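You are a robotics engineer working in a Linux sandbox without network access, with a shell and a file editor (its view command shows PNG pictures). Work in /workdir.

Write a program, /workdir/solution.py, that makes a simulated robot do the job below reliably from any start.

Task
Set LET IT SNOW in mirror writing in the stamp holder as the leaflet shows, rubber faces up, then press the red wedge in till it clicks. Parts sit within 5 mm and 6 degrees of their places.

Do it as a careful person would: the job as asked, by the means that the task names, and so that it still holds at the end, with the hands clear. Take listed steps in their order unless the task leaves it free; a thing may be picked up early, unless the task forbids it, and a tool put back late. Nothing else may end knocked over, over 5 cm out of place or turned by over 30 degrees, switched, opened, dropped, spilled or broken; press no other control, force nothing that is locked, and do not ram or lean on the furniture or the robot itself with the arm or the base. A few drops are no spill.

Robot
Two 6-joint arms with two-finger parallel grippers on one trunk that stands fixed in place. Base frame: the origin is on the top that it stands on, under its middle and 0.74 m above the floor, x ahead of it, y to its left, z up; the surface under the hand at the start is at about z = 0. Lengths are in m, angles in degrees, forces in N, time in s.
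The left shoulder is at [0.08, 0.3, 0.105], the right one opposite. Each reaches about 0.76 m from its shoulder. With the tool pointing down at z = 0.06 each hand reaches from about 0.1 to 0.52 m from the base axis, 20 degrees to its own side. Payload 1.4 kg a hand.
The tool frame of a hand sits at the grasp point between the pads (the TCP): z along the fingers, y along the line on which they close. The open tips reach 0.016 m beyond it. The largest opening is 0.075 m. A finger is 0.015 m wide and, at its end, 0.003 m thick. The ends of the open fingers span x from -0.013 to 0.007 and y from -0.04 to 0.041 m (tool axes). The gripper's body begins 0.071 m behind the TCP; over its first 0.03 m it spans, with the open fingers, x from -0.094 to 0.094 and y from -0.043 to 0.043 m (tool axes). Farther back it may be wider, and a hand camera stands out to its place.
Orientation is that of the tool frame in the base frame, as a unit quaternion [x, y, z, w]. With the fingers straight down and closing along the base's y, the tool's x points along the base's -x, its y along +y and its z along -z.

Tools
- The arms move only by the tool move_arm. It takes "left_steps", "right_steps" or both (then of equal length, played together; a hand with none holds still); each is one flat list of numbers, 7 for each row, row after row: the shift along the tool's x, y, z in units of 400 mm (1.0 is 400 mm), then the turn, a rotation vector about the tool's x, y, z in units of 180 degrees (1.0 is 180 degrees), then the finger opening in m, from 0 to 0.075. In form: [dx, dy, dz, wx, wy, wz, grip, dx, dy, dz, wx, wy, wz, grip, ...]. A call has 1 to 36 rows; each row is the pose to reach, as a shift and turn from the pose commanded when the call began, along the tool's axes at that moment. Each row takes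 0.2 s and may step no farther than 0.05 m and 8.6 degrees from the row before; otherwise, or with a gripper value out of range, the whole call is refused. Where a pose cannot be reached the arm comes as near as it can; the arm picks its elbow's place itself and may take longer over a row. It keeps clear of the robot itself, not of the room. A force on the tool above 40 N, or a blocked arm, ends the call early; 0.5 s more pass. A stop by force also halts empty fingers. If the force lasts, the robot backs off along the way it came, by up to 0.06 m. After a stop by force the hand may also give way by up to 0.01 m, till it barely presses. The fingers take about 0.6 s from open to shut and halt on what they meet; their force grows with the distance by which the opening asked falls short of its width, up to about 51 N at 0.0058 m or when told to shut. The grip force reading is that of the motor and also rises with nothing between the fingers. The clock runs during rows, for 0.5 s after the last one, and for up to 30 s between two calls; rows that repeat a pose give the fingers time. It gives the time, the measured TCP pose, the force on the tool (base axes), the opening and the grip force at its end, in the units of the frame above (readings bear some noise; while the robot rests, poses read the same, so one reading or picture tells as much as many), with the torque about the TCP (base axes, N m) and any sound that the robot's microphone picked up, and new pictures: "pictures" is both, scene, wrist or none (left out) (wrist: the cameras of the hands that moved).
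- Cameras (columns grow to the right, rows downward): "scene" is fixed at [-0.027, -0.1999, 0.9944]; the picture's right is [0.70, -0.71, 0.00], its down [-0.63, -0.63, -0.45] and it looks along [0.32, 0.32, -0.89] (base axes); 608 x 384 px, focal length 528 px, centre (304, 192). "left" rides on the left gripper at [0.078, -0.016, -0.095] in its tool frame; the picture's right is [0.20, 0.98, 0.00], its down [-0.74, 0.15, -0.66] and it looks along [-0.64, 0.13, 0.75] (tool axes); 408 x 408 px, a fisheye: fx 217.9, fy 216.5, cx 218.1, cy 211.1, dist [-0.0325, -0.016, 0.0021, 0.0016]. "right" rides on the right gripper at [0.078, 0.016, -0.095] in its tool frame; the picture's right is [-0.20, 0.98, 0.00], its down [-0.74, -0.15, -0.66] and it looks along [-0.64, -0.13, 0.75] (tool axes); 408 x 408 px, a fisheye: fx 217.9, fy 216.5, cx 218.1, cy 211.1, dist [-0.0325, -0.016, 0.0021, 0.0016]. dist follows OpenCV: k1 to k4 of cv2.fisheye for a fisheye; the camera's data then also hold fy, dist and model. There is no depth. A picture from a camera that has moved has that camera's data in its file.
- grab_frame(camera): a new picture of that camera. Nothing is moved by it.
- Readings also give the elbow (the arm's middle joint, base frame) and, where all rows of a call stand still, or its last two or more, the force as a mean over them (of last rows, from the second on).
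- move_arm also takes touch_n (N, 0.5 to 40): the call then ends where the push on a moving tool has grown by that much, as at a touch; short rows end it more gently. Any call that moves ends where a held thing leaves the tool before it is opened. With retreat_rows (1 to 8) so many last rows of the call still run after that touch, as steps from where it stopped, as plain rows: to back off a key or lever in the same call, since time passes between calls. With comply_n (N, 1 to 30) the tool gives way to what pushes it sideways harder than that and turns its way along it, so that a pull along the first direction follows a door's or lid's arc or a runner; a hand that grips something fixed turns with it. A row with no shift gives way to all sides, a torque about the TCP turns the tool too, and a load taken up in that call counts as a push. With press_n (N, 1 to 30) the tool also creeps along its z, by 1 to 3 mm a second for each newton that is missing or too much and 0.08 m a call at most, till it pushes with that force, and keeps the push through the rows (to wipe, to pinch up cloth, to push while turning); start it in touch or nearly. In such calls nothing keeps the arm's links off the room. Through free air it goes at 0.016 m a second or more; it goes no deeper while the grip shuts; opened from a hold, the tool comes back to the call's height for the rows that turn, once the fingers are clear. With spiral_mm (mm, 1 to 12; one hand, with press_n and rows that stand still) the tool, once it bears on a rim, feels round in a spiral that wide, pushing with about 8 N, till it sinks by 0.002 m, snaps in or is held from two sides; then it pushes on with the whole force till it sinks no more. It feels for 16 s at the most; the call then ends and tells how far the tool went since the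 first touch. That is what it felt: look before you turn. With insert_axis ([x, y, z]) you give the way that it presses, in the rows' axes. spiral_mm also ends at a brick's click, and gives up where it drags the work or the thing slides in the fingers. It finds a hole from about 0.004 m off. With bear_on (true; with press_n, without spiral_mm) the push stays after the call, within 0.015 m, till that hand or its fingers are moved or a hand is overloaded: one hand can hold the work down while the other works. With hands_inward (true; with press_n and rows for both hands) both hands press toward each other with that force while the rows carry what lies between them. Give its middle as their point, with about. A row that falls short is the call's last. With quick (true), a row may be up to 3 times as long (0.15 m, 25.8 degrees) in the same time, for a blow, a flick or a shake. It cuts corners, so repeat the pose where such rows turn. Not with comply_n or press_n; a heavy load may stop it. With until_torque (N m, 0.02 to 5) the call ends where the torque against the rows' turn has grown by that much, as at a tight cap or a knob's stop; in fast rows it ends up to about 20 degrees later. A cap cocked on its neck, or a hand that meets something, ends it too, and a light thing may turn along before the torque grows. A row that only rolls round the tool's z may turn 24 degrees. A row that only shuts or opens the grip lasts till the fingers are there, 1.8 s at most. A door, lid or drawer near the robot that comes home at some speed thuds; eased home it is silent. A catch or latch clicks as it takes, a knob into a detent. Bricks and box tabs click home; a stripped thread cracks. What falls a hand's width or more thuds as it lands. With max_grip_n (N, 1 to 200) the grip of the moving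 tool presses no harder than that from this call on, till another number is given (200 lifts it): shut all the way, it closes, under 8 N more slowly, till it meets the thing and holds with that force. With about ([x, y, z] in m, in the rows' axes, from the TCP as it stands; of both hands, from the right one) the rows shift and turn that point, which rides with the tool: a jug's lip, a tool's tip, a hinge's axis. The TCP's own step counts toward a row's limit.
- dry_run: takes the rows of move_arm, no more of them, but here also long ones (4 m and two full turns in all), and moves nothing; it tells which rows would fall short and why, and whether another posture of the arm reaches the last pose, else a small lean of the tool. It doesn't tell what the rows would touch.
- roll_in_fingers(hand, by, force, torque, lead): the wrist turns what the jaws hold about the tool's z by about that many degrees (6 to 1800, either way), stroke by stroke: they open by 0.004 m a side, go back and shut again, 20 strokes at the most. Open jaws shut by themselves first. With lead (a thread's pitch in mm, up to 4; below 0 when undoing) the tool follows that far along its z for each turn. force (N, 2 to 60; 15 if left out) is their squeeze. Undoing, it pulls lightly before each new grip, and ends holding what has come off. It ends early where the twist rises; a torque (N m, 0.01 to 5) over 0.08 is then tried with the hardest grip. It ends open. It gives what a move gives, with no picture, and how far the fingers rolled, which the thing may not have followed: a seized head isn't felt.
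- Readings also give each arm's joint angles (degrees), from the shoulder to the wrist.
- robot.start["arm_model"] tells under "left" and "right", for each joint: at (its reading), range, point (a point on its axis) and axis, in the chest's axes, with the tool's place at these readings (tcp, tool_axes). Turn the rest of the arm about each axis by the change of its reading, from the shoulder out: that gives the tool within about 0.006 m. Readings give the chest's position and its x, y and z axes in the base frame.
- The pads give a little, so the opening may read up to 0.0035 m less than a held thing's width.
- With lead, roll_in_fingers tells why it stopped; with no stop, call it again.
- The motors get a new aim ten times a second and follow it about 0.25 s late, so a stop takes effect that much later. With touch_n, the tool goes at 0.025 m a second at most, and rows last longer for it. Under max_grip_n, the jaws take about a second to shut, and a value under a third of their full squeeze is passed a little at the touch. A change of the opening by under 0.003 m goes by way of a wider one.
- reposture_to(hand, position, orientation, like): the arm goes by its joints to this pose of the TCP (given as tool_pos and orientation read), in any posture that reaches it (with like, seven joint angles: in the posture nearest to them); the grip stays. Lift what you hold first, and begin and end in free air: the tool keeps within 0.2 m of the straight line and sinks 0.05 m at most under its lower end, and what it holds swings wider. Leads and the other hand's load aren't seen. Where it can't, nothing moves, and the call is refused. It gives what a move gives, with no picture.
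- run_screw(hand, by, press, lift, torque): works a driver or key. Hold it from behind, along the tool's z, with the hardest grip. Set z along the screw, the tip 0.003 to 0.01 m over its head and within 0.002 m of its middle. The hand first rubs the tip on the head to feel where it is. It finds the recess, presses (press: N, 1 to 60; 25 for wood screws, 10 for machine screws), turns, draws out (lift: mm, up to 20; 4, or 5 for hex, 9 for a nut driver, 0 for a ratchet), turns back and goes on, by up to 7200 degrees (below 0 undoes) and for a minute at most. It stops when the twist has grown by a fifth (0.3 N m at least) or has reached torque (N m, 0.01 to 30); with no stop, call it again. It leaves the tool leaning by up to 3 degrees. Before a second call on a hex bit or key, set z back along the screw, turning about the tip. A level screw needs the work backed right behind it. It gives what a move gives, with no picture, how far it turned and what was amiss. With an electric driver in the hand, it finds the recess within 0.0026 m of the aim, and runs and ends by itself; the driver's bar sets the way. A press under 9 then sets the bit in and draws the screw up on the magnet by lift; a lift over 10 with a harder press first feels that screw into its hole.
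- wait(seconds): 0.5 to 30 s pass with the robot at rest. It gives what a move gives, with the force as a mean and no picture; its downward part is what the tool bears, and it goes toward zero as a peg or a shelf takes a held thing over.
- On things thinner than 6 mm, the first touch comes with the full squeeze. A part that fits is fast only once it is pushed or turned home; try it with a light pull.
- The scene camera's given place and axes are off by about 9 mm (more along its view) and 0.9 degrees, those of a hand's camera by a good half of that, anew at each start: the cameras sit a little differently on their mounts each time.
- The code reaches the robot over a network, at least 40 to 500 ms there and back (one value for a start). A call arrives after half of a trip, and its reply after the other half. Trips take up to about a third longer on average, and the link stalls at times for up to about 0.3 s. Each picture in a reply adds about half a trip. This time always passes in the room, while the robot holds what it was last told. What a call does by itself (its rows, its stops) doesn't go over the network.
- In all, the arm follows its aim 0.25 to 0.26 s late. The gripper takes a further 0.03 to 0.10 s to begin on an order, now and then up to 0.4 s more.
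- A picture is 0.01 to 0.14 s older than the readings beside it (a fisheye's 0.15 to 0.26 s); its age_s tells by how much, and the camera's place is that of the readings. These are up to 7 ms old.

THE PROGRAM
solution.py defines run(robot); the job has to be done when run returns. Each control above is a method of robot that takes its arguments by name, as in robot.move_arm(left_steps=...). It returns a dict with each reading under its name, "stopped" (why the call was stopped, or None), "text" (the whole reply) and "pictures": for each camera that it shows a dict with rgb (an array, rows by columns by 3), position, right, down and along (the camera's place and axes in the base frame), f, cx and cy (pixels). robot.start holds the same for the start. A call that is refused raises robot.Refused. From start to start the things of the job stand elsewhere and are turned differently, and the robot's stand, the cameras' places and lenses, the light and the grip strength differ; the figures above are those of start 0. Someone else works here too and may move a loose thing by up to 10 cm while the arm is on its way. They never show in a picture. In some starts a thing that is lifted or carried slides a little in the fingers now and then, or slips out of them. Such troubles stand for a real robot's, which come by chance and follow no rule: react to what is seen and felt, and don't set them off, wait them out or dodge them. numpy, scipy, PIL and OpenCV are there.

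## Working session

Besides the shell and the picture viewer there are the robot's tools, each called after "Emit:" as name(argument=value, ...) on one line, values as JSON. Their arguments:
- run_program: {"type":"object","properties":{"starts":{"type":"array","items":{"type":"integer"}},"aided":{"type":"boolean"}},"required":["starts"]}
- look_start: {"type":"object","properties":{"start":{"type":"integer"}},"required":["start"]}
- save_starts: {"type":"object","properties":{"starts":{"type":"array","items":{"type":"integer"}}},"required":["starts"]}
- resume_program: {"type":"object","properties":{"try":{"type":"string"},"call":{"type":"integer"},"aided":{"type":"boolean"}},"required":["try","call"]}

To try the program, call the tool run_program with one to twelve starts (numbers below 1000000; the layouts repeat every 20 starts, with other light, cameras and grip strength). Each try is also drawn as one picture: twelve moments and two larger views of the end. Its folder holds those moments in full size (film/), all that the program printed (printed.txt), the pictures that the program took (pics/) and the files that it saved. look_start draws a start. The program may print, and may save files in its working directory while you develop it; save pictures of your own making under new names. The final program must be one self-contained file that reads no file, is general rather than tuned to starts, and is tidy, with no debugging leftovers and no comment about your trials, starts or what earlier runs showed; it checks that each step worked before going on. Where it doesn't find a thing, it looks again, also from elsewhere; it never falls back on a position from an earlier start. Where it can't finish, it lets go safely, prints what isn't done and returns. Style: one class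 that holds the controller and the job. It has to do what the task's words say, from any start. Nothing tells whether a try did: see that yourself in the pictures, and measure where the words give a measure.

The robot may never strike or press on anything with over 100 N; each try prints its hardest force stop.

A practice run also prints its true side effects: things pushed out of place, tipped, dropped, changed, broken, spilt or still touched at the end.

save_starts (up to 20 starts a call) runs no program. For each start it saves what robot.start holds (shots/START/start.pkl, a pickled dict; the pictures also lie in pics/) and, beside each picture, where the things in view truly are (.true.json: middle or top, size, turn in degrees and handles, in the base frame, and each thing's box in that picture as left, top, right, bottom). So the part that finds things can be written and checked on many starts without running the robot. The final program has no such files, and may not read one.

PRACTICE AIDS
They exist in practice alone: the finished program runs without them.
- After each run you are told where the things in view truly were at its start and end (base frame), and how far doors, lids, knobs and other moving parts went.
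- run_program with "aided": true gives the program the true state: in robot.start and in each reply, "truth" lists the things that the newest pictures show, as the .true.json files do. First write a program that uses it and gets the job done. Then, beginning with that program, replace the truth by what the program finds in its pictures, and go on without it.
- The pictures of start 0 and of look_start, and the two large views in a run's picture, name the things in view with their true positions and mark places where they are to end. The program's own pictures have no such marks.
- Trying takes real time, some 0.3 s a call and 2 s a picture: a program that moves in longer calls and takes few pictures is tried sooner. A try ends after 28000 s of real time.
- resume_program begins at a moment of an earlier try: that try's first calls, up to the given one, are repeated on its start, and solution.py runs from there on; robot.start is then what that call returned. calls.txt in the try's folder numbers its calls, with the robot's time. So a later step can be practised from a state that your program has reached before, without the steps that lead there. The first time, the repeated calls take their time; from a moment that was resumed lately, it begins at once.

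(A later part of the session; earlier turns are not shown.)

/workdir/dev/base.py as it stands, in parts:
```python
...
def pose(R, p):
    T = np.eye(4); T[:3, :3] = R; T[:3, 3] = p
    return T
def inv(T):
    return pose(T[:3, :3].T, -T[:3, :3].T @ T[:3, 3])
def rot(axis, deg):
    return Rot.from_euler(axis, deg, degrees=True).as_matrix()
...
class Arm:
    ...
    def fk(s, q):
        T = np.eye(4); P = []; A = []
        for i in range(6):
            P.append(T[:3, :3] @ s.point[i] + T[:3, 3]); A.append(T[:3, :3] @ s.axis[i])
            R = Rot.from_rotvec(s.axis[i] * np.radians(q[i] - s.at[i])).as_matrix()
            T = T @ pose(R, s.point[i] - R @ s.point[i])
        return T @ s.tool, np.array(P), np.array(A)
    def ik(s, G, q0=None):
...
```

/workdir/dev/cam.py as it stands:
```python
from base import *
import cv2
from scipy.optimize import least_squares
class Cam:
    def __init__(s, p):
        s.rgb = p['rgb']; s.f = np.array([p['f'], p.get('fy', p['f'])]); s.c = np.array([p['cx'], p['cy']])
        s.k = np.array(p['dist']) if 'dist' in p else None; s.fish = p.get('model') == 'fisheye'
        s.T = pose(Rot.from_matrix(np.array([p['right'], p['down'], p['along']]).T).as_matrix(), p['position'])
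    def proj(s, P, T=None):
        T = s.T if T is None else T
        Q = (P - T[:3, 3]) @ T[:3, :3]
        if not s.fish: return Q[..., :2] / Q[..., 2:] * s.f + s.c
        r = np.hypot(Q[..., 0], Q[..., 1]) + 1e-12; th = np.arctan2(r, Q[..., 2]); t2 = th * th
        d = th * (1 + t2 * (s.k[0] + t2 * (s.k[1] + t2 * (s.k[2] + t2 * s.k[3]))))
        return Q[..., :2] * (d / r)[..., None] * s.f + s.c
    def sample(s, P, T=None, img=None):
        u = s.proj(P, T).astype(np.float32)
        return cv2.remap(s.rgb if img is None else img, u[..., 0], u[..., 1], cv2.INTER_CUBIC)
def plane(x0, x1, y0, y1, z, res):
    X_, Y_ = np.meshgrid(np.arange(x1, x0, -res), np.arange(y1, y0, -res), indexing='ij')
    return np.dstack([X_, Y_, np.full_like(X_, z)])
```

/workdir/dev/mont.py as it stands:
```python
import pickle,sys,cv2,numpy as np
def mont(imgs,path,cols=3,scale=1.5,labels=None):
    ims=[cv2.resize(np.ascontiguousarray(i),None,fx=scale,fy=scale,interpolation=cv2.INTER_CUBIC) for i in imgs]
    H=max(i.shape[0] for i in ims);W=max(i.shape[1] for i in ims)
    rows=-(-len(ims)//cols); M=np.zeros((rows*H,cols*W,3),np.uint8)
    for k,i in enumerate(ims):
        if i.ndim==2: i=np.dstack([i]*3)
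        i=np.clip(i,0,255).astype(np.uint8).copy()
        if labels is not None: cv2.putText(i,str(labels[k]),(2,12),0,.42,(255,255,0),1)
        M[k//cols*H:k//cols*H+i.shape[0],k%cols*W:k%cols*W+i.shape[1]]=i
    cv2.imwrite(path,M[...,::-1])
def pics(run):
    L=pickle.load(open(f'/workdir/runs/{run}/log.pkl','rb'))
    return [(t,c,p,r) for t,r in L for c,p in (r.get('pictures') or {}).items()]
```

```bash
cd /workdir/dev; cat > a1.py <<'E'
from cam import *
L=pickle.load(open('../runs/005_start2/log.pkl','rb'))
st=L[0][1]; h='left'
a=Arm(st['arm_model'][h],np.array(st['chest position']))
def TT(r): return pose(Rot.from_quat(r[h+'_orientation']).as_matrix(), r[h+'_tool_pos'])
def d(A,B): return np.r_[(A[:3,3]-B[:3,3])*1e3, Rot.from_matrix(A[:3,:3]@B[:3,:3].T).as_rotvec(degrees=True)].round(1)
n=0;prev=None
for t,r in L:
    if t=='go' and n<12:
        n+=1
        q=np.array(r[h+'_joint angles'])[[0,1,3,4,5,6]]
        qc=a.ik(r['cmd'][h],q)[0]; qr=a.ik(TT(r),q)[0]
        print('fk-read',d(a.fk(q)[0],TT(r)),'read-cmd',d(TT(r),r['cmd'][h])[:3],(qr-qc).round(1), np.sign(qc-prev).astype(int) if prev is not None else '');prev=qc
T0=None
for t,r in L:
    if t=='step':
        q=np.array(r[h+'_joint angles'])[[0,1,3,4,5,6]]
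        if T0 is None: T0=r['cmd'][h].copy(); T0[0,3]-=.0015; q0=a.ik(T0,q)[0]
        qc=a.ik(r['cmd'][h],q)[0]; qr=a.ik(TT(r),q)[0]
        print(d(r['cmd'][h],T0)[:3], d(TT(r),T0), (qr-qc).round(2))
E
python3 a1.py | sed 's/  */ /g'
```

```text
fk-read [-0.2 0.1 -0.2 0. 0.1 -0. ] read-cmd [-3.3 -0.7 -1. ] [-0.3 0.4 -0.2 0.8 -0.9 0.8] 
fk-read [ 0.2 -0.2 0.8 -0. 0. 0. ] read-cmd [1.6 4.8 1.3] [-0.3 -0.3 -0.1 0.6 0.6 -1.3] [ 1 1 -1 -1 -1 1]
fk-read [ 0.1 0.3 0.1 -0. 0. -0. ] read-cmd [ 3.8 -3.1 -0.5] [-0.1 0. -0. -1.1 0.4 1.2] [ 1 1 -1 1 -1 -1]
fk-read [ 0.1 -0.1 -0.1 -0. -0. 0.1] read-cmd [-4.3 -0.4 -2.8] [-0.1 0.2 0.1 0.9 -0.7 0.8] [-1 -1 1 -1 1 -1]
fk-read [-0.1 0.1 -0.1 0. 0. 0.1] read-cmd [ 3.4 2. -1. ] [-0.1 0.5 -0.4 -0.5 0.6 -1.6] [-1 -1 1 1 -1 1]
fk-read [-0. 0.3 0.2 0. -0.1 0. ] read-cmd [-5.3 -1.6 -0.3] [-0.1 0. -0.1 1.1 -1.4 1.3] [ 1 1 -1 -1 1 -1]
fk-read [-0.1 -0.2 0.1 0. 0.1 -0. ] read-cmd [ 3.9 2.8 -0.6] [-0.2 -0.4 0.6 -1. 1. -1. ] [ 1 1 -1 1 -1 1]
fk-read [ 0.2 0. 0.2 -0. -0.1 0.1] read-cmd [ 1.6 -2.4 -0.4] [-0.3 0.2 -0.2 -0.4 -0.7 1.2] [-1 -1 1 1 1 -1]
fk-read [ 0. -0.2 0.6 0. -0.1 0. ] read-cmd [-3. 1. 0.1] [-0.2 0.2 -0.5 1.1 -0.6 -1.4] [ 1 1 1 -1 1 1]
fk-read [-0.2 -0.1 -0.1 0.1 0. -0.1] read-cmd [ 4. 1.5 -0.1] [ 0.2 0.2 -0.5 -0.3 0.9 1.4] [-1 -1 1 1 -1 -1]
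fk-read [-0.2 -0. 0.3 0. 0. -0.1] read-cmd [-2.7 0.2 1.4] [-0.1 -0.2 0. 0.4 -0.5 1. ] [ 1 1 -1 -1 1 -1]
fk-read [ 0.2 0.2 0. 0. -0. 0.1] read-cmd [-3. 2.1 -1.6] [-0.3 0.3 -0.3 1.1 -1.3 -0.7] [ 1 -1 1 -1 1 1]
[1.5 0. 0. ] [ 0.6 1.4 -0.8 0.1 -0.1 0.5] [-0.1 -0.45 0.83 -0.44 0.15 0.36]
[3. 0. 0.] [ 3.3 0.3 0. 0. -0.3 0.3] [-0.03 -0.32 0.42 -0.41 0.16 0.32]
[4.5 0. 0. ] [ 4.6 -0.2 0.5 0.1 -0.2 0.3] [ 0.07 -0.14 0.06 -0.07 0.21 0.41]
[6. 0. 0.] [ 6.6 -0.7 0.9 0.1 -0.2 0.3] [ 0.1 0.03 -0.29 0.11 0.21 0.45]
[7.5 0. 0. ] [ 8.4 -0.5 0.2 0.1 -0.2 0.3] [ 0.06 0.07 -0.19 -0.03 0.21 0.4 ]
[9. 0. 0.] [10.6 -0. 0.7 0.1 -0.2 0.3] [-0.05 0.18 -0.47 0.14 0.2 0.29]
[7.5 0. 0. ] [ 9.4 -0.2 -0.1 0.1 -0.1 0.2] [-0.05 0.38 -0.58 0.15 0.15 0.18]
[6. 0. 0.] [ 7.7 0.1 -0.9 0.3 0.2 0.1] [-0.05 0.74 -0.88 0.5 0.2 0.07]
[4.5 0. 0. ] [ 4.9 1.4 -1.6 0.5 0.5 0.1] [-0.13 0.56 -0.41 0.46 0.2 -0.02]
[3. 0. 0.] [ 3.4 1.4 -1.4 0.5 0.3 0. ] [-0.1 0.46 -0.32 0.37 0.26 -0.1 ]
[1.5 0. 0. ] [ 2.3 0.8 -0.7 0.3 0.3 -0.1] [-0.08 0.58 -0.65 0.53 0.15 -0.19]
[0. 0. 0.] [-0.4 1.3 -1.6 0.3 0.6 -0.3] [-0.09 0.48 -0.26 0.44 0.05 -0.43]
[-1.5 0. 0. ] [-1.9 1.3 -1.5 0.3 0.5 -0.5] [-0.05 0.39 -0.15 0.33 0.1 -0.51]
[-3. 0. 0.] [-3. 1.6 -0.6 0.3 0.3 -0.3] [-0.11 0.33 -0.28 0.42 0.15 -0.45]
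[-1.5 0. 0. ] [-2.4 2.4 -0.7 0.3 0.3 -0.2] [-0.16 0.03 0.18 0.26 0.15 -0.39]
[0. 0. 0.] [-0.1 0.9 0.9 0.1 -0.1 -0.3] [-0.01 -0.14 -0.01 0.1 0.15 -0.35]
[0. 1.5 0. ] [ 0.6 1.7 1. 0.1 -0.1 -0.1] [ 0.01 0.07 -0.35 0.23 0.15 -0.1 ]
[0. 3. 0.] [-0.6 3. -0.4 0.3 0.2 0. ] [ 0.12 0.24 -0.22 0.34 0.2 0.13]
[0. 4.5 0. ] [ 0. 4.5 -0.3 0.2 0.2 0.2] [ 0.02 0.3 -0.33 0.34 0.1 0.25]
[0. 6. 0.] [-0.5 5.8 -0.7 0.2 0.3 0.3] [ 0.05 0.3 -0.23 0.34 0.05 0.39]
[0. 7.5 0. ] [ 0.1 7.4 -0.8 0.3 0.3 0.3] [ 0.04 0.48 -0.46 0.45 0.16 0.38]
[0. 9. 0.] [-0.3 9.3 -1.8 0.3 0.5 0.3] [-0.01 0.45 -0.18 0.29 0.11 0.33]
[0. 7.5 0. ] [-1.3 8.3 -2. 0.3 0.3 0.2] [ 0.02 0.08 0.39 -0.02 0.16 0.25]
[0. 6. 0.] [-0.7 7.4 -1.1 0.3 0.2 0.1] [-0.06 0.05 0.21 0.09 0.21 0.05]
[0. 4.5 0. ] [ 0.7 5.5 0.5 0.1 -0.2 0. ] [-0.09 -0.11 0.01 -0.06 0.2 -0.09]
[0. 3. 0.] [ 0.4 3.7 1. 0. -0.3 -0.3] [-0.02 -0.28 0.12 -0.16 0.15 -0.36]
[0. 1.5 0. ] [ 0.4 2.6 1. 0. -0.3 -0.5] [-0.06 -0.31 0.18 -0.17 0.15 -0.52]
[ 0. -0. 0.] [ 0.9 0.9 0.5 0. -0.3 -0.5] [-0.06 -0.18 0.1 -0.22 0.15 -0.52]
[ 0. -1.5 0. ] [ 0.5 -0.1 0.2 0. -0.3 -0.5] [-0.1 -0.33 0.38 -0.36 0.15 -0.56]
[ 0. -3. 0.] [ 0.6 -2.7 0. 0. -0.3 -0.5] [ 0.03 -0.18 0.21 -0.34 0.16 -0.43]
[ 0. -1.5 0. ] [ 1. -1.7 0.4 0. -0.3 -0.1] [ 0.04 -0.06 -0.05 -0.19 0.16 -0.08]
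[ 0. -0. 0.] [ 1.4 -0.9 0.4 0. -0.3 0. ] [ 0.09 0.09 -0.29 -0.11 0.16 0.09]
[ 0. -0. 1.5] [ 1.1 -0.2 0.4 0. -0.2 0.1] [-0.01 0.04 0.15 -0.39 0.1 0.1 ]
[ 0. -0. 3.] [ 0.7 -0.1 1.2 0.1 -0.1 0. ] [ 0.03 0.11 0.23 -0.39 0.15 0.03]
[ 0. -0. 4.5] [ 1.2 -0.3 3.9 0. -0.2 0. ] [ 0. 0.08 -0.03 -0.26 0.1 0. ]
[ 0. -0. 6.] [ 0.9 -0.4 4.9 0. -0.2 0. ] [ 0.04 0.02 0.17 -0.4 0.1 0.04]
[ 0. -0. 7.5] [ 0.9 -0.2 6.7 0. -0.2 0. ] [ 0.01 0. 0.14 -0.35 0.1 0.01]
[ 0. -0. 9.] [ 1.4 -0.7 8.8 0. -0.3 0. ] [ 0.06 0.07 -0.12 -0.26 0.16 0.06]
[ 0. -0. 7.5] [ 0.5 -0. 8.2 0.1 -0.1 0. ] [ 0.03 0.07 -0.28 0.16 0.15 0.03]
[ 0. -0. 6.] [0. 0.8 7.2 0.2 0.1 0.1] [-0.05 0.13 -0.44 0.52 0.15 0.06]
[ 0. -0. 4.5] [0.2 0.5 5.4 0.2 0.1 0.1] [-0.03 0.2 -0.48 0.49 0.15 0.09]
[ 0. -0. 3.] [0.2 1.3 3.6 0.2 0.1 0.2] [-0.14 0.1 -0.26 0.37 0.15 0.09]
[ 0. -0. 1.5] [-0.5 0.8 2.2 0.2 0.2 0.1] [-0.04 0.11 -0.29 0.48 0.1 0.08]
[ 0. -0. 0.] [0.1 0.7 1.1 0.2 0.1 0.1] [-0.04 0.15 -0.46 0.51 0.15 0.07]
[ 0. -0. -1.5] [0.3 0.3 0.5 0.2 0.1 0.1] [-0.01 0.24 -0.8 0.76 0.15 0.11]
[ 0. -0. -3.] [-0.3 0.1 -1.5 0.2 0.1 0.1] [ 0.06 0.13 -0.51 0.59 0.15 0.17]
[ 0. -0. -1.5] [-0.2 -0.2 -1.3 0.2 0.1 0. ] [ 0.1 0.19 -0.31 0.33 0.15 0.1 ]
[ 0. -0. 0.] [ 0.3 0.3 -0.9 0.1 0. 0.1] [-0.03 0.08 0.09 -0.12 0.1 0.09]
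```

```bash
cd /workdir/dev; python3 -c "
from mont import *
ims=[];lab=[]
for s in range(20):
    d=pickle.load(open(f'../shots/{s}/start.pkl','rb')); p=d['pictures']['left']
    ims.append(p['rgb'][:260]); lab.append(s)
    q=d['pictures']['right']
    if s<4 or s==14: print(s,p['rgb'].shape,p['f'],p['fy'],p['cx'],p['cy'],p['dist'],q['f'],q['cx'],p['position'],d['pictures']['scene']['position'],d['pictures']['scene']['f'], list(d['pictures']['scene']))
mont(ims,'../v/a.png',4,1,lab)
"
```

```text
0 (408, 408, 3) 217.9 216.5 218.1 211.1 [-0.0325 -0.016   0.0021  0.0016] 217.9 218.1 [0.3202 0.2807 0.2276] [-0.027  -0.1999  0.9944] 527.5 ['position', 'right', 'down', 'along', 'f', 'cx', 'cy', 'age_s', 'rgb']
1 (408, 408, 3) 217.9 216.5 218.1 211.1 [-0.0325 -0.016   0.0021  0.0016] 217.9 218.1 [0.3221 0.2802 0.2254] [ 0.1188 -0.2639  0.9485] 494.7 ['position', 'right', 'down', 'along', 'f', 'cx', 'cy', 'age_s', 'rgb']
2 (408, 408, 3) 217.9 216.5 218.1 211.1 [-0.0325 -0.016   0.0021  0.0016] 217.9 218.1 [0.3219 0.2806 0.2256] [0.0116 0.0106 0.9644] 527.5 ['position', 'right', 'down', 'along', 'f', 'cx', 'cy', 'age_s', 'rgb']
3 (408, 408, 3) 217.9 216.5 218.1 211.1 [-0.0325 -0.016   0.0021  0.0016] 217.9 218.1 [0.3215 0.2798 0.2252] [0.1052 0.0115 0.9912] 469.9 ['position', 'right', 'down', 'along', 'f', 'cx', 'cy', 'age_s', 'rgb']
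14 (408, 408, 3) 217.9 216.5 218.1 211.1 [-0.0325 -0.016   0.0021  0.0016] 217.9 218.1 [0.3205 0.28   0.2264] [-0.0034  0.9404  0.3537] 527.5 ['position', 'right', 'down', 'along', 'f', 'cx', 'cy', 'age_s', 'rgb']
```

View /workdir/v/a.png

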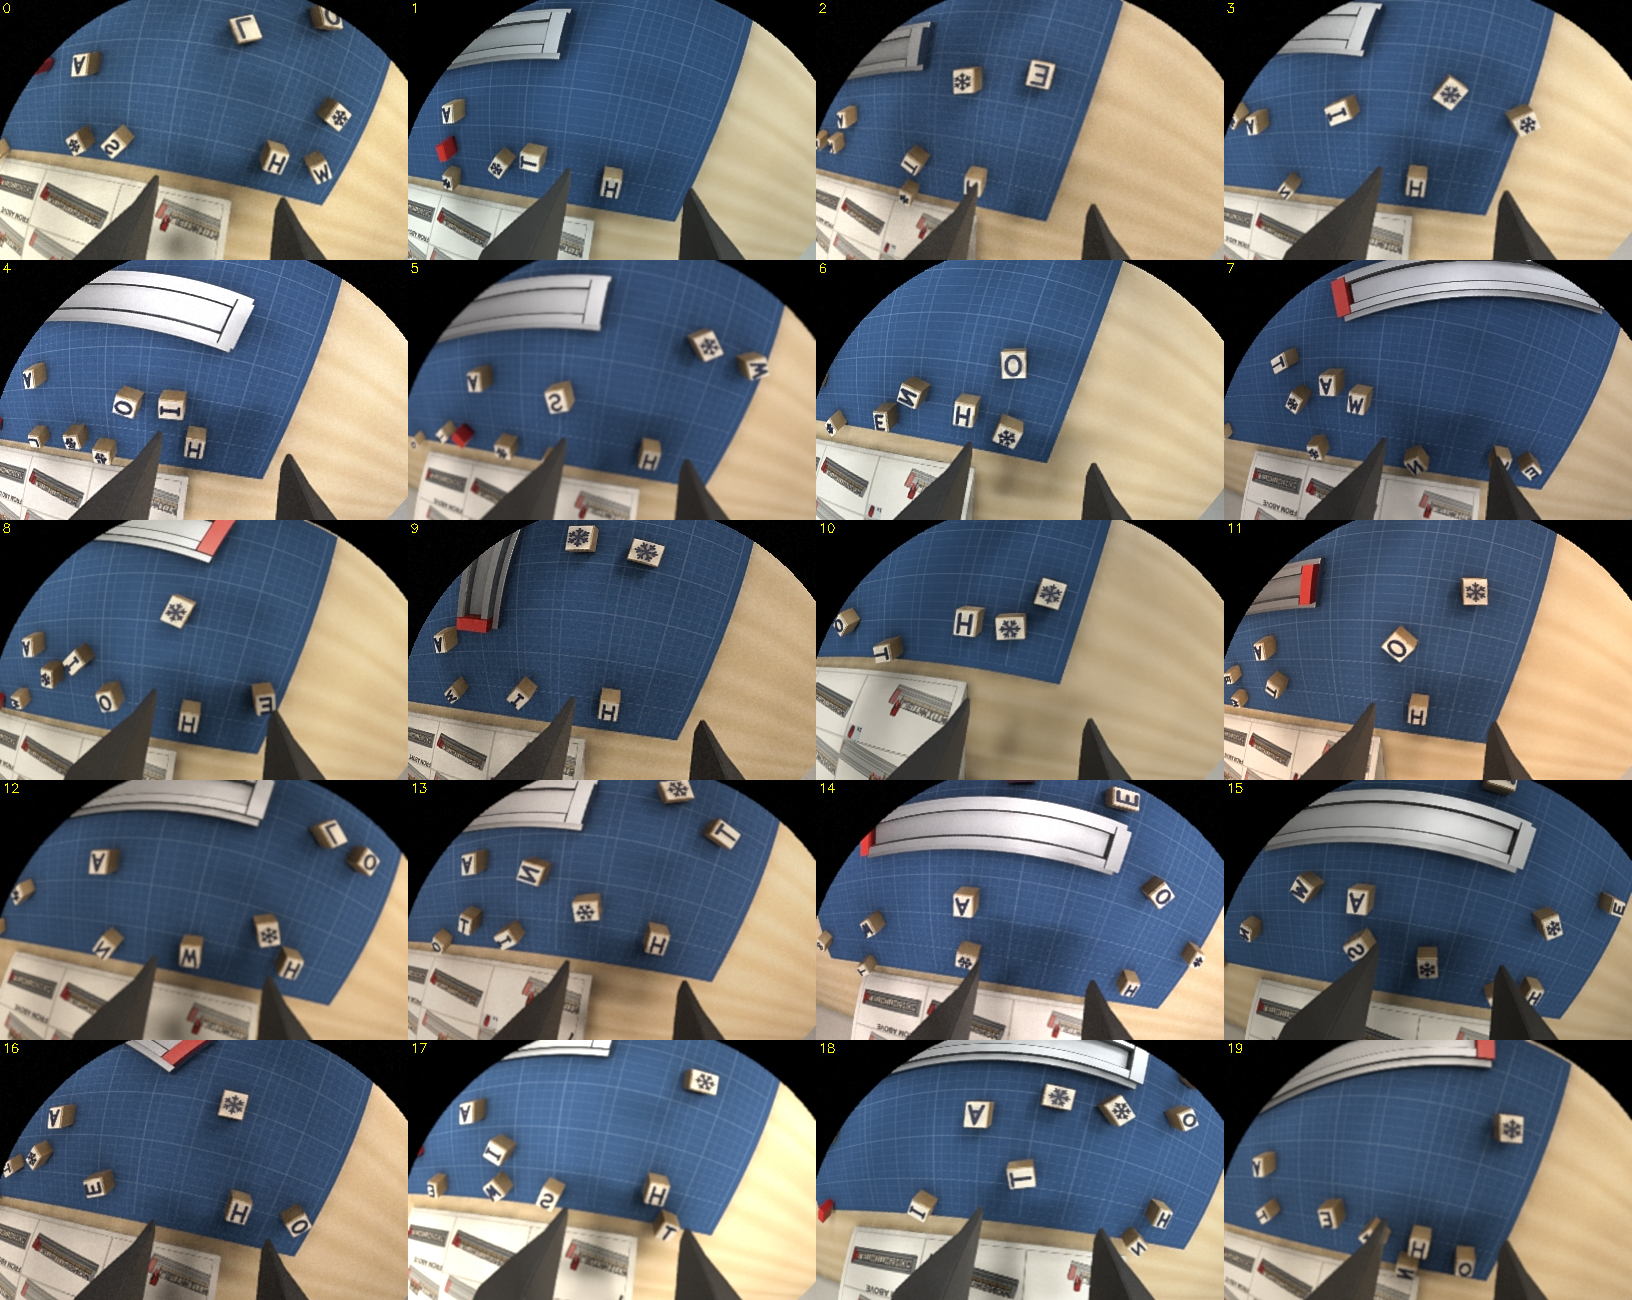

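```bash
cd /workdir/dev; cat > grid.py <<'E'
from cam import *
def rays(c, uv):
    m = (uv - c.c) / c.f
    if not c.fish:
        v = np.concatenate([m, np.ones_like(m[..., :1])], -1); return v / np.linalg.norm(v, axis=-1, keepdims=True)
    d = np.linalg.norm(m, axis=-1) + 1e-12; th = d.copy()
    for _ in range(6):
        t2 = th * th; th = d / (1 + t2 * (c.k[0] + t2 * (c.k[1] + t2 * (c.k[2] + t2 * c.k[3]))))
    return np.concatenate([m * (np.sin(th) / d)[..., None], np.cos(th)[..., None]], -1)
def bluemask(rgb):
    s = cv2.GaussianBlur(rgb.astype(np.float32), (0, 0), 1.0)
    return (s[..., 2] > 1.3 * s[..., 0] + 6) & (s[..., 1] > 1.12 * s[..., 0] + 2) & (s[..., 2] > s[..., 1])
def ridges(c):
    m = cv2.erode(cv2.morphologyEx(bluemask(c.rgb).astype(np.uint8), cv2.MORPH_CLOSE, np.ones((3, 3))), np.ones((7, 7)))
    g = np.log(c.rgb[..., :2].astype(np.float32).sum(2) + 20)
    g = cv2.GaussianBlur(g, (0, 0), 1.0)
    gy, gx = np.gradient(g)
    xx = cv2.Sobel(g, -1, 2, 0) / 4; yy = cv2.Sobel(g, -1, 0, 2) / 4; xy = cv2.Sobel(g, -1, 1, 1) / 4
    a = .5 * np.arctan2(-2 * xy, yy - xx)
    nx, ny = np.cos(a), np.sin(a)
    lam = xx * nx * nx + 2 * xy * nx * ny + yy * ny * ny
    lam2 = xx + yy - lam
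    t = -(gx * nx + gy * ny) / np.minimum(lam, -1e-6)
    s = -lam - np.abs(lam2)
    ok = (m > 0) & (np.abs(t) < .6) & (s > .002)
    v, u = np.nonzero(ok); k = np.argsort(-s[ok])[:3500]; v, u = v[k], u[k]
    n = np.c_[nx[v, u], ny[v, u]]; p = np.c_[u, v] + n * t[v, u, None]
    return p, n, s[v, u]
def hit(T, r, z=0):
    d = r @ T[:3, :3].T
    return T[:3, 3] + d * ((z - T[2, 3]) / np.minimum(d[..., 2:], -1e-3))
def move(T, x):
    return pose(Rot.from_rotvec(x[3:6]).as_matrix() @ T[:3, :3], T[:3, 3] + x[:3])
THICK = (-.3, -.14)
def track(c, T, dbg=False):
    """T: camera pose in board frame (origin at the middle of its top, x along the long side)"""
    p, n, s = ridges(c)
    r = rays(c, p); tan = np.c_[-n[:, 1], n[:, 0]]
    N = np.cross(r, rays(c, p + tan)); N /= np.linalg.norm(N, axis=1)[:, None]
    w = np.minimum(s / np.median(s), 3)
    R = T[:3, :3]
    for sg in (.15, .12, .08, .08, .06, .06):
        M = N @ R.T; ax = np.argmin(np.abs(M[:, :2]), 1); e = M[np.arange(len(M)), ax]
        J = np.cross(M, np.eye(3)[ax]); W = w * np.exp(-(e / sg) ** 2 / 2)
        R = Rot.from_rotvec(-np.linalg.solve(J.T @ (J * W[:, None]), J.T @ (W * e))).as_matrix() @ R
    d = r @ R.T; good = (np.abs(e) < .2) & (d[:, 2] < -.5)
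    sl = d[:, :2] / -d[:, 2:]
    hs = T[2, 3] + np.arange(-.02, .02, .0005); sc = np.zeros(len(hs)); ph = np.zeros((len(hs), 2))
    for k in (0, 1):
        i = good & (ax == 1 - k)
        u = hs[:, None] * sl[i, k]
        b = (np.floor(u / .001) % 50).astype(int)
        H = np.array([np.bincount(x, w[i] ** 2, 50) for x in b])
        j = np.arange(50) + .5
        comb = np.exp(-(((j + 5) % 10 - 5) / 1.2) ** 2 / 2) + 1.5 * np.exp(-(((j + 25) % 50 - 25) / 1.2) ** 2 / 2)
        C = np.array([H @ np.roll(comb, -o) for o in range(50)]).T
        sc += C.max(1); ph[:, k] = C.argmax(1) * .001 + THICK[k]
    b = sc.argmax()
    xy = T[:2, 3] + (ph[b] - T[:2, 3] + .025) % .05 - .025
    T0 = T = pose(R, [*xy, hs[b]])
    for sg in (2, 1.5, 1.2, 1, .7, .7, .5, .5):
        P = hit(T, r); k = 1 - ax; I = np.arange(len(P))
        off = P[I, k] - np.round(P[I, k] / .01) * .01
        scale = np.abs(hit(T, rays(c, p + n))[I, k] - P[I, k]) + 1e-6
        e2 = off / scale
        J = np.stack([(hit(move(T, np.eye(6)[a] * 1e-5), r)[I, k] - P[I, k]) / 1e-5 for a in range(6)], 1) / scale[:, None]
        W = w * (np.abs(e) < .25) * (scale < .0025) / (1 + (e2 / sg) ** 2) ** 2
        H = J.T @ (J * W[:, None])
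        T = move(T, -np.linalg.solve(H, J.T @ (W * e2)))
    inl = (np.abs(e2) < .7) & (W > 0)
    return T, dict(n=inl.sum(), frac=inl.sum() / (W > 0).sum(), rms=e2[inl].std(), T0=T0, sd=np.sqrt(np.diag(np.linalg.inv(H))) * .3, p=p, inl=inl)
def dd(A, B): return np.r_[(A[:3, 3] - B[:3, 3]) * 1e3, Rot.from_matrix(A[:3, :3] @ B[:3, :3].T).as_rotvec(degrees=True)]
E
cat > a2.py <<'E'
from grid import *
from mont import *
for run in sys.argv[1:]:
  P=pics(run); st=P[0][3]
  b=[t for t in st['truth'] if 'board' in t['name']][0]; B=pose(rot('z',b['yaw']),b['centre'])
  out=[]
  for i,(t,cn,p,r) in enumerate(P):
    if t not in('cal',): continue
    c=Cam(p); T,inf=track(c,inv(B)@c.T)
    print(i,cn[0],dd(B@T,c.T).round(1),inf['n'],round(inf['frac'],2),round(inf['rms'],2),np.abs(dd(T,inf['T0'])).round(1))
    out.append((i,cn,B@T,c.T,r))
  pickle.dump(out,open(run+'.pkl','wb'))
E
time python3 a2.py 005_start2 | sed 's/  */ /g'
```

```text
3 l [-22.3 -0.1 -1.9 -1.4 -11.3 2.1] 496 0.3 0.34 [4.8 0.9 3.1 0.5 1. 0.4]
4 l [ 1.2 4.3 1.5 -2.4 1.2 -0. ] 2457 0.89 0.3 [4.1 3.6 3. 0.8 1.4 1.1]
5 l [ 1.6 4.5 -1.1 -2.4 1.4 0.9] 2175 0.86 0.32 [7.7 2.9 0.1 0.3 2.1 0.8]
6 l [-1.7 10.6 0.8 -5.7 0.1 -0.2] 1346 0.46 0.38 [2. 2. 2.7 0.8 0.8 0.3]
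7 l [-16.6 -2.8 -0.8 -3.7 -5.7 0.5] 1284 0.57 0.34 [4. 3.1 2.2 0.9 0.6 0.8]
8 l [-2.6 -7.8 -5.4 -0.9 -0.2 -0. ] 1217 0.44 0.39 [0.8 3.8 2.6 1.2 0.2 1.3]
9 l [ 2.9 3.7 6. -2.9 0.5 0. ] 2607 0.93 0.29 [ 4.9 10.7 4.5 2.9 1.1 0.3]
10 l [-0.1 1.8 -0.7 -3.5 -0.2 1.9] 2025 0.75 0.33 [11.4 3.2 2.2 0.9 3.1 0.7]
11 l [ 1.5 -0.7 7. -3.1 -0.2 -0.5] 2588 0.9 0.3 [5.2 1.5 0.5 0.1 1.8 1.5]
12 l [ 0.7 -0.4 6.6 -3.8 -4.1 1.6] 1843 0.62 0.35 [2.1 6.8 2.1 1.9 0.1 1.8]
13 l [ 0.6 9.6 -5. -3.1 1.3 1.1] 1989 0.79 0.29 [9.5 3.6 2.5 1.4 2.6 0.9]
14 l [ -6.6 10. -13.1 -1.9 -1.8 -0.6] 1054 0.51 0.38 [1.6 0.9 1.9 0.7 0.2 1. ]
15 l [ 4.3 -3.5 6.1 -3.7 -1.2 1.1] 2872 0.95 0.28 [14.1 7.6 4.1 2.5 3.6 1.2]
16 l [ 1.3 9. -6.2 -2.9 0.2 1.9] 2843 0.92 0.28 [9.6 6.1 4.3 2.3 3. 1.8]
17 l [-14.8 15.9 -8.9 -4.1 -3.6 -0.8] 775 0.35 0.35 [1.4 1.1 2.4 0.5 0.5 0.3]
18 l [ 0.4 -4.4 3.6 -3.7 -0.4 0.5] 2541 0.92 0.29 [ 3.2 13.3 10.6 4.7 1.8 0.8]
19 l [ 2.6 8.8 -7.6 -2.6 0.6 -0.1] 1804 0.67 0.34 [2.1 3.2 3.9 1.9 1.1 1.5]
20 l [ 4. 9. -7.5 -3.3 0.3 0.8] 2923 0.93 0.29 [5.5 9.5 1.5 2.5 1.4 0.5]
21 l [ 4.6 9.7 -8.1 -2. 1.9 0.6] 2665 0.89 0.29 [2.1 5.2 3.4 1.9 0.2 1.4]
22 l [ 1. 9.9 -5.7 -3.4 -0.1 1.5] 2664 0.89 0.31 [12. 4.4 0.3 1.3 3.7 0.7]
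23 l [ 6.7 10.5 -9.1 -2.2 1.5 0. ] 2642 0.91 0.3 [7.2 5.7 4.6 2. 2.5 0.1]
24 l [-2.1 -6.3 3.5 -1.3 1.1 -1.1] 844 0.33 0.39 [1.1 0.8 0.5 0.2 0.2 0.4]
31 r [ 8.4 -0.9 7.5 -0.1 -1.6 1.6] 3370 0.99 0.25 [4.7 5.3 2.5 1.4 1.4 0.7]
32 r [10.8 5.9 3.8 0.9 -0.6 1.4] 3303 0.98 0.25 [1.1 4.3 1.7 1.5 0.9 1.5]
33 r [ 4.2 1.4 3.5 -0.3 -0.5 1.6] 2799 0.86 0.27 [4.1 8.7 5.5 3.4 1.7 0.3]
34 r [ 7.6 -0.3 7.5 0.2 -1.5 1.8] 3251 0.98 0.24 [10.1 10. 3.5 2.9 2.4 1.1]
35 r [ 4.1 2.9 4.4 -0.3 -0.1 1.7] 3223 0.98 0.25 [7. 2.1 3.4 1.2 2.1 1.2]
36 r [ 8.3 0.3 3.3 -0.1 -1.6 1.7] 3192 0.99 0.23 [1.1 9.5 7.3 3. 0.4 1. ]
37 r [ 5.4 1.5 4.2 -0.2 -1. 2. ] 3060 0.93 0.24 [6.1 5. 3.2 1.9 2.3 0.1]
38 r [24. 18.5 0.8 -5.1 2.9 1.6] 772 0.25 0.39 [2.9 0.7 0.2 0.2 0.6 0.4]
39 r [11.2 2.3 1.6 0.2 -1.4 1.6] 3122 0.98 0.24 [ 0.1 11.3 3.6 3. 0.3 0.4]
40 r [ 7.5 2.8 7.8 0.1 -1.1 1.9] 3355 0.99 0.22 [4.2 3.1 3.2 0.9 1.7 1.2]
41 r [10.3 3.7 4.6 0.4 -1.3 1.8] 3113 0.98 0.25 [7.2 1.4 1.6 0.1 1.8 1.5]
42 r [11.3 3.3 3.5 0.4 -1.2 1.4] 2899 0.97 0.26 [5.5 3.6 6. 1.6 2. 0.5]
43 r [ 7.6 -0.4 7.4 -0.3 -1.3 1.6] 3374 0.98 0.22 [11.4 9.7 0.4 3. 3.8 1. ]
44 r [ 7.6 0.1 6.4 0.2 -0.5 1.5] 3378 0.99 0.23 [12.4 0.7 3.6 0.3 4.2 0. ]
45 r [ 2.9 1.6 4.5 -0.6 0.1 1.5] 3155 0.97 0.25 [5.5 1.6 3.5 1.1 1.7 1.8]
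46 r [ 7. 1.8 2.1 -0.3 -0.8 2. ] 3187 0.97 0.25 [9. 4.4 4.6 1.8 2.9 0.7]
47 r [ 6.5 5.7 4. -0. -0.3 1.6] 3348 0.98 0.25 [9.1 0.9 0.5 0.2 2.5 0. ]
48 r [ 9.1 -1.9 16.1 2.8 1.3 1.2] 1416 0.46 0.36 [0.7 0. 0.6 0.1 0.3 0.3]
49 r [ 5.9 2.7 7.1 -0. -0.9 2.1] 3305 0.99 0.22 [7.4 3.6 3.6 0.4 2.3 1.7]
50 r [ 4.3 1.2 1.6 -0.5 -1.5 2.1] 3232 0.98 0.26 [1. 9.7 4.1 3. 0.3 0.1]
51 r [ 3.2 3.4 5. -0.6 -0.2 1.7] 3244 0.98 0.26 [10. 9.2 6.5 2.5 2.9 0.4]
52 r [ 0.3 -4.1 1.6 1.8 -2.6 2.1] 1986 0.67 0.33 [1.4 3.9 2.1 1.3 0.5 0.2]
real	0m2.801s
user	0m2.552s
sys	0m0.199s
```

```bash
cd /workdir/dev; python3 - <<'E'
s=open('grid.py').read()
i=s.index('def track'); j=s.index('def dd')
s=s[:i]+'''def track(c, T, dbg=False):
    """T: camera pose in board frame (origin at the middle of its top, x along the long side)"""
    p, n, s = ridges(c)
    r = rays(c, p); P = hit(T, r); I = np.arange(len(P))
    along = hit(T, rays(c, p + np.c_[-n[:, 1], n[:, 0]])) - P
    k = np.argmin(np.abs(along[:, :2]), 1)
    scale = np.abs(hit(T, rays(c, p + n)) - P)[I, k] + 1e-6
    ok = (np.abs(along[I, k]) < .4 * np.abs(along[I, 1 - k])) & (scale < .0022)
    r, P, k, scale, s, p = r[ok], P[ok], k[ok], scale[ok], s[ok], p[ok]; I = np.arange(len(P))
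    w = np.minimum(s / np.median(s), 2.5)
    z = w * np.exp(2j * np.pi * P[I, k] / .01) * np.exp(-(scale / .0015) ** 2)
    seeds = P[::max(1, len(P) // 150)]
    near = np.exp(-((seeds[:, None] - P) ** 2).sum(2) / (2 * .014 ** 2))
    Z = np.stack([near @ (z * (k == a)) for a in (0, 1)], 1)
    b = np.abs(Z).min(1).argmax()
    dist = np.linalg.norm(P - seeds[b], axis=1)
    Tp = T; T = move(T, np.r_[-np.angle(Z[b]) / (2 * np.pi) * .01, 0, 0, 0, 0])
    prior = np.diag(1 / np.array([.02, .02, .01, .05, .05, .05]) ** 2)
    for rad, sg in ((.02, 2), (.025, 1.5), (.035, 1.5), (.05, 1.5), (.065, 1.5), (.085, 1.5), (.11, 1.5), (.15, 1.5), (.2, 1.5), (1, 1.2), (1, 1), (1, .8), (1, .7)):
        d = r @ T[:3, :3].T; t = -T[2, 3] / d[:, 2]; P = T[:3, 3] + d * t[:, None]
        g = np.eye(3)[k]; g[:, 2] = -d[I, k] / d[:, 2]
        J = np.c_[g, np.cross(d * t[:, None], g)] / scale[:, None]
        e = ((P[I, k] + .005) % .01 - .005) / scale
        W = w * (dist < rad) / (1 + (e / sg) ** 2) ** 2
        H = J.T @ (J * W[:, None])
        T = move(T, -np.linalg.solve(H + prior, J.T @ (W * e)))
    inl = np.abs(e) < .7
    shift = np.zeros(6); marg = []
    for a in (0, 1):
        i = inl & (k == a); line = np.round((P[i, a] - THICK[a]) / .01).astype(int) % 5
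        m = np.array([np.mean((s[i] * scale[i])[line == j]) if (line == j).sum() > 3 else 0 for j in range(5)])
        o = np.argsort(-m); marg.append(m[o[0]] / m[o[1]])
        shift[a] = (T[a, 3] - o[0] * .01 - Tp[a, 3] + .025) % .05 - .025 + Tp[a, 3] - T[a, 3]
    T = move(T, shift)
    return T, dict(n=inl.sum(), frac=inl.mean(), rms=e[inl].std(), marg=np.round(marg, 2), sd=np.sqrt(np.diag(np.linalg.inv(H))) * .3, p=p, inl=inl)
'''+s[j:]
open('grid.py','w').write(s)
s=open('a2.py').read().replace("np.abs(dd(T,inf['T0'])).round(1)","inf['marg']")
open('a2.py','w').write(s)
E
time python3 a2.py 005_start2 005_start17| sed 's/  */ /g' | awk 'NR%2==0 || 1' | cut -c1-70 | paste - - 
```

```text
3 l [-2.6 2.8 -5.1 -3. 0.4 0.7] 1637 0.77 0.34 [2.21 2.08]	4 l [ 1.2 4.4 1.5 -2.4 1.2 -0. ] 2548 0.88 0.3 [1.39 1.73]
5 l [ 1.7 4.2 -1. -2.3 1.5 0.9] 2308 0.85 0.32 [1.57 1.93]	6 l [-1.5 3.4 -3.5 -3.1 -0.1 -0.4] 2765 0.9 0.29 [1.51 1.69]
7 l [ 2.2 -3. 6.3 -3.6 -0.8 0.5] 2261 0.88 0.32 [1.6 1.78]	8 l [-1.8 -1.2 1.4 -3.2 0.5 -0.1] 2571 0.91 0.29 [1.58 1.82]
9 l [ 2.9 3.7 6. -2.9 0.5 0. ] 2794 0.91 0.3 [1.43 1.55]	10 l [-0.9 1.7 -2. -3.4 -0.5 1.8] 2554 0.87 0.31 [1.64 1.85]
11 l [ 1.5 -0.6 7. -3.2 -0.2 -0.5] 2733 0.89 0.31 [1.38 1.71]	12 l [ 6.3 -2.3 7.5 -3.3 -2.5 1.5] 2874 0.9 0.3 [1.18 1.96]
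13 l [ 0.5 7.8 -5.2 -2.5 1.3 1.2] 2383 0.87 0.3 [1.4 2.08]	14 l [ 1.6 8. -7.3 -1.3 1.8 -0.1] 1748 0.78 0.3 [2.14 2.32]
15 l [ 4.4 -3.4 6.1 -3.7 -1.2 1.1] 3021 0.94 0.28 [1.37 1.61]	16 l [ 1.4 8.8 -6.1 -2.8 0.3 1.9] 2980 0.92 0.28 [1.22 2.06]
17 l [ 3. 7.9 -6.3 -2.1 1.6 0.9] 2075 0.82 0.31 [1.85 2.05]	18 l [ 0.5 -4.3 3.7 -3.8 -0.3 0.5] 2705 0.9 0.29 [1.54 1.77]
19 l [ 2.6 8.2 -7.2 -2.3 0.7 0.1] 2464 0.85 0.29 [1.42 1.87]	20 l [ 4. 9. -7.5 -3.3 0.2 0.8] 3062 0.93 0.29 [1.52 1.68]
21 l [ 4.5 9.7 -8.1 -2. 1.9 0.6] 2799 0.9 0.29 [1.63 1.89]	22 l [ 1.5 9.1 -5.6 -3.1 0. 1.6] 3006 0.94 0.27 [1.37 1.68]
23 l [ 6.7 10.5 -9.1 -2.2 1.5 0. ] 2822 0.9 0.3 [1.5 1.84]	24 l [-2.7 -2.4 1.6 -2.8 1.4 -0.4] 2270 0.89 0.32 [1.6 2.02]
31 r [ 8.5 -0.9 7.6 -0. -1.6 1.6] 3391 0.98 0.26 [1.38 2.01]	32 r [10.8 5.9 3.8 0.9 -0.6 1.4] 3322 0.97 0.25 [1.65 1.89]
33 r [ 4.8 2.1 3.8 -0.5 -0.3 1.6] 3141 0.97 0.25 [1.67 2.23]	34 r [ 7.6 -0.3 7.5 0.2 -1.5 1.8] 3296 0.97 0.25 [1.66 2.22]
35 r [ 4.2 2.9 4.4 -0.3 -0.1 1.7] 3235 0.96 0.25 [1.58 2.09]	36 r [ 8.3 0.2 3.3 -0.1 -1.6 1.7] 3209 0.98 0.24 [1.69 2.11]
37 r [ 5.4 1.5 4.2 -0.2 -1. 2. ] 3019 0.92 0.24 [1.71 2.17]	38 r [ 9.2 3.7 2.9 0.2 -0.8 1.5] 2857 0.95 0.29 [1.84 2.28]
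39 r [11.2 2.3 1.6 0.2 -1.4 1.6] 3156 0.98 0.25 [1.63 2.24]	40 r [ 7.5 2.8 7.8 0.1 -1.1 1.9] 3371 0.98 0.23 [1.26 2.02]
41 r [10.2 3.7 4.6 0.4 -1.3 1.8] 3113 0.97 0.26 [1.94 2.32]	42 r [11.3 3.3 3.6 0.4 -1.2 1.4] 2891 0.96 0.26 [2.1 2.45]
43 r [ 7.6 -0.3 7.4 -0.3 -1.3 1.6] 3384 0.98 0.22 [1.32 1.74]	44 r [ 7.6 0.1 6.4 0.2 -0.5 1.5] 3394 0.98 0.23 [1.45 1.9 ]
45 r [ 2.9 1.6 4.5 -0.6 0.1 1.5] 3235 0.96 0.26 [1.81 2.12]	46 r [ 7. 1.8 2.1 -0.3 -0.8 2. ] 3197 0.97 0.25 [1.85 1.99]
47 r [ 6.5 5.7 4. -0. -0.3 1.6] 3368 0.98 0.26 [1.5 1.77]	48 r [ 7.4 4.5 3.5 0.1 -0.2 1.7] 2955 0.95 0.28 [1.86 2.33]
49 r [ 5.9 2.7 7.1 -0. -0.9 2.1] 3336 0.99 0.23 [1.62 2.28]	50 r [ 4.5 1.2 1.7 -0.5 -1.4 2.1] 3255 0.99 0.25 [1.64 2.35]
51 r [ 3.2 3.4 5. -0.6 -0.3 1.7] 3242 0.97 0.26 [1.71 2.18]	52 r [ 6.8 3.1 3.4 -0.3 -0.5 1.8] 2901 0.95 0.27 [1.64 2.5 ]
3 l [ 8.5 -0.7 -1.6 2.1 -2.4 0.4] 3236 0.97 0.23 [1.53 1.94]	4 l [ 4.4 -8.2 3.8 -1.3 -2.3 0.6] 2938 0.9 0.28 [1.94 2.16]
5 l [ 7.8 -3.6 1.2 1.1 -3. 1. ] 3243 0.97 0.28 [1.67 2.18]	6 l [ 5.5 -0.8 7. -2.2 -1.6 0.4] 2897 0.93 0.28 [1.91 2.46]
7 l [ 4.4 5. 3.8 0.6 -2.5 0.7] 3290 0.96 0.29 [1.61 1.94]	8 l [ 6.4 -1.9 5.2 -1.9 -2.3 0.7] 2302 0.85 0.31 [1.94 2.73]
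9 l [ 7.4 -5.5 2.4 -1.7 -2.1 0.9] 3230 0.96 0.27 [1.73 1.94]	10 l [ 7.4 -24.6 -0.9 1.5 -2.4 0.4] 3221 0.96 0.28 [1.23 2.51]
11 l [ 7.3 -5.6 -3.5 -0.1 -3.3 0.7] 3191 0.97 0.25 [1.71 2.24]	12 l [ 4.3 1.8 6.7 -1.3 -2.5 0.1] 3021 0.92 0.3 [1.85 2.55]
13 l [ 4.6 -7.7 2.5 0.5 -3.3 0.9] 3195 0.94 0.26 [1.82 2.06]	14 l [-1.2 -8.9 3.6 -1.8 -2.2 0.8] 3315 0.98 0.26 [1.47 2.12]
15 l [ 0.6 -9. 4.1 -1.1 -2. 0.7] 3136 0.95 0.26 [1.4 2.22]	16 l [ 4.1 -8.8 -1.6 -1.4 -2.9 0.3] 2977 0.95 0.26 [1.73 2.36]
17 l [ 0.6 -8.8 3.5 -0.5 -3.3 1. ] 3120 0.95 0.26 [1.49 2.1 ]	18 l [ 7.3 -2.4 3.2 -0.8 -2.1 0.5] 3303 0.96 0.26 [1.78 2.21]
19 l [ 0.4 -10.9 1. -1.9 -1.9 1. ] 3299 0.98 0.22 [1.62 2.16]	20 l [ 6.9 -4.4 2.1 0.9 -2.9 0.9] 3290 0.97 0.27 [1.64 1.97]
21 l [ 1.9 -9.6 1.4 -1.7 -1.9 0.6] 2562 0.87 0.31 [1.94 2.93]	22 l [ 6.8 2.4 2.9 0.5 -2.8 0.4] 3250 0.95 0.29 [1.24 2.05]
23 l [-0. -6.8 5.1 -0.7 -3.1 1.3] 3220 0.95 0.28 [1.97 1.91]	24 l [ 4.2 -6.9 2.2 0.2 -3.5 0.5] 3376 0.98 0.24 [1.61 1.91]
31 r [14.7 10.1 -9.1 1.7 1.1 0.5] 3288 0.97 0.26 [1.54 1.71]	32 r [ 0.2 9.2 -8.3 0.3 1.2 0.3] 3195 0.98 0.24 [1.67 1.86]
33 r [ 9.2 12.5 -0.9 0.6 0.3 1.9] 3157 0.95 0.26 [1.61 1.82]	34 r [19.7 -4.5 -3.8 1.7 -0.7 1. ] 3224 0.98 0.25 [1.6 2.06]
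35 r [21.9 -4.1 -2.3 2.1 0.3 0.6] 3312 0.97 0.24 [1.46 1.61]	36 r [17.5 7.3 -1.3 0.7 0.8 1. ] 3052 0.96 0.26 [1.6 2.01]
37 r [17.4 8.7 -1.8 1.2 0.7 1.5] 3078 0.96 0.26 [1.64 2.16]	38 r [19.8 -7.5 -4.1 0.5 -0.5 1.5] 3141 0.98 0.26 [1.62 1.9 ]
39 r [16.6 -7.5 -0.9 0.5 0.2 1.6] 3126 0.96 0.23 [1.69 1.88]	40 r [22.3 -0.4 -2.8 1.2 0.4 0.7] 2870 0.92 0.29 [1.55 1.85]
41 r [18.5 -8.2 -5.7 0.8 -0. 1. ] 2841 0.96 0.27 [1.71 2.14]	42 r [19.8 7. -3.2 0.4 0.9 1. ] 2694 0.94 0.26 [1.95 2.38]
43 r [15.7 -9. -1.3 1.2 0.4 1.1] 3244 0.99 0.22 [1.49 1.84]	44 r [19.1 -7.5 -2.1 1. 0.3 0.5] 2800 0.94 0.28 [1.73 2.33]
45 r [14. -9.7 -2.6 0.9 -0.1 1.2] 2894 0.94 0.26 [1.65 2.33]	46 r [18.4 8.9 -3.4 0.7 0.8 0.9] 2680 0.91 0.28 [1.56 1.78]
47 r [ 7.2 13.6 -9.6 1.5 1.1 0.5] 3295 0.97 0.26 [1.46 1.69]	48 r [20.3 4.6 -3.2 0.9 1.1 1.2] 2299 0.87 0.29 [1.85 2.16]
49 r [17.1 -8.9 -9. 0.6 -0.4 1.6] 2191 0.91 0.28 [1.79 2.23]	50 r [18.6 -8.1 -4.6 0.3 0.3 1.3] 2808 0.97 0.27 [1.56 2.05]
51 r [ 6.6 12.8 -9.7 0.4 1.4 0.3] 3262 0.98 0.25 [1.58 1.95]	52 r [20. 5.6 -1.9 0.5 0.5 1.8] 3048 0.96 0.26 [1.64 1.98]
real	0m7.031s
user	0m9.157s
sys	0m0.315s
```

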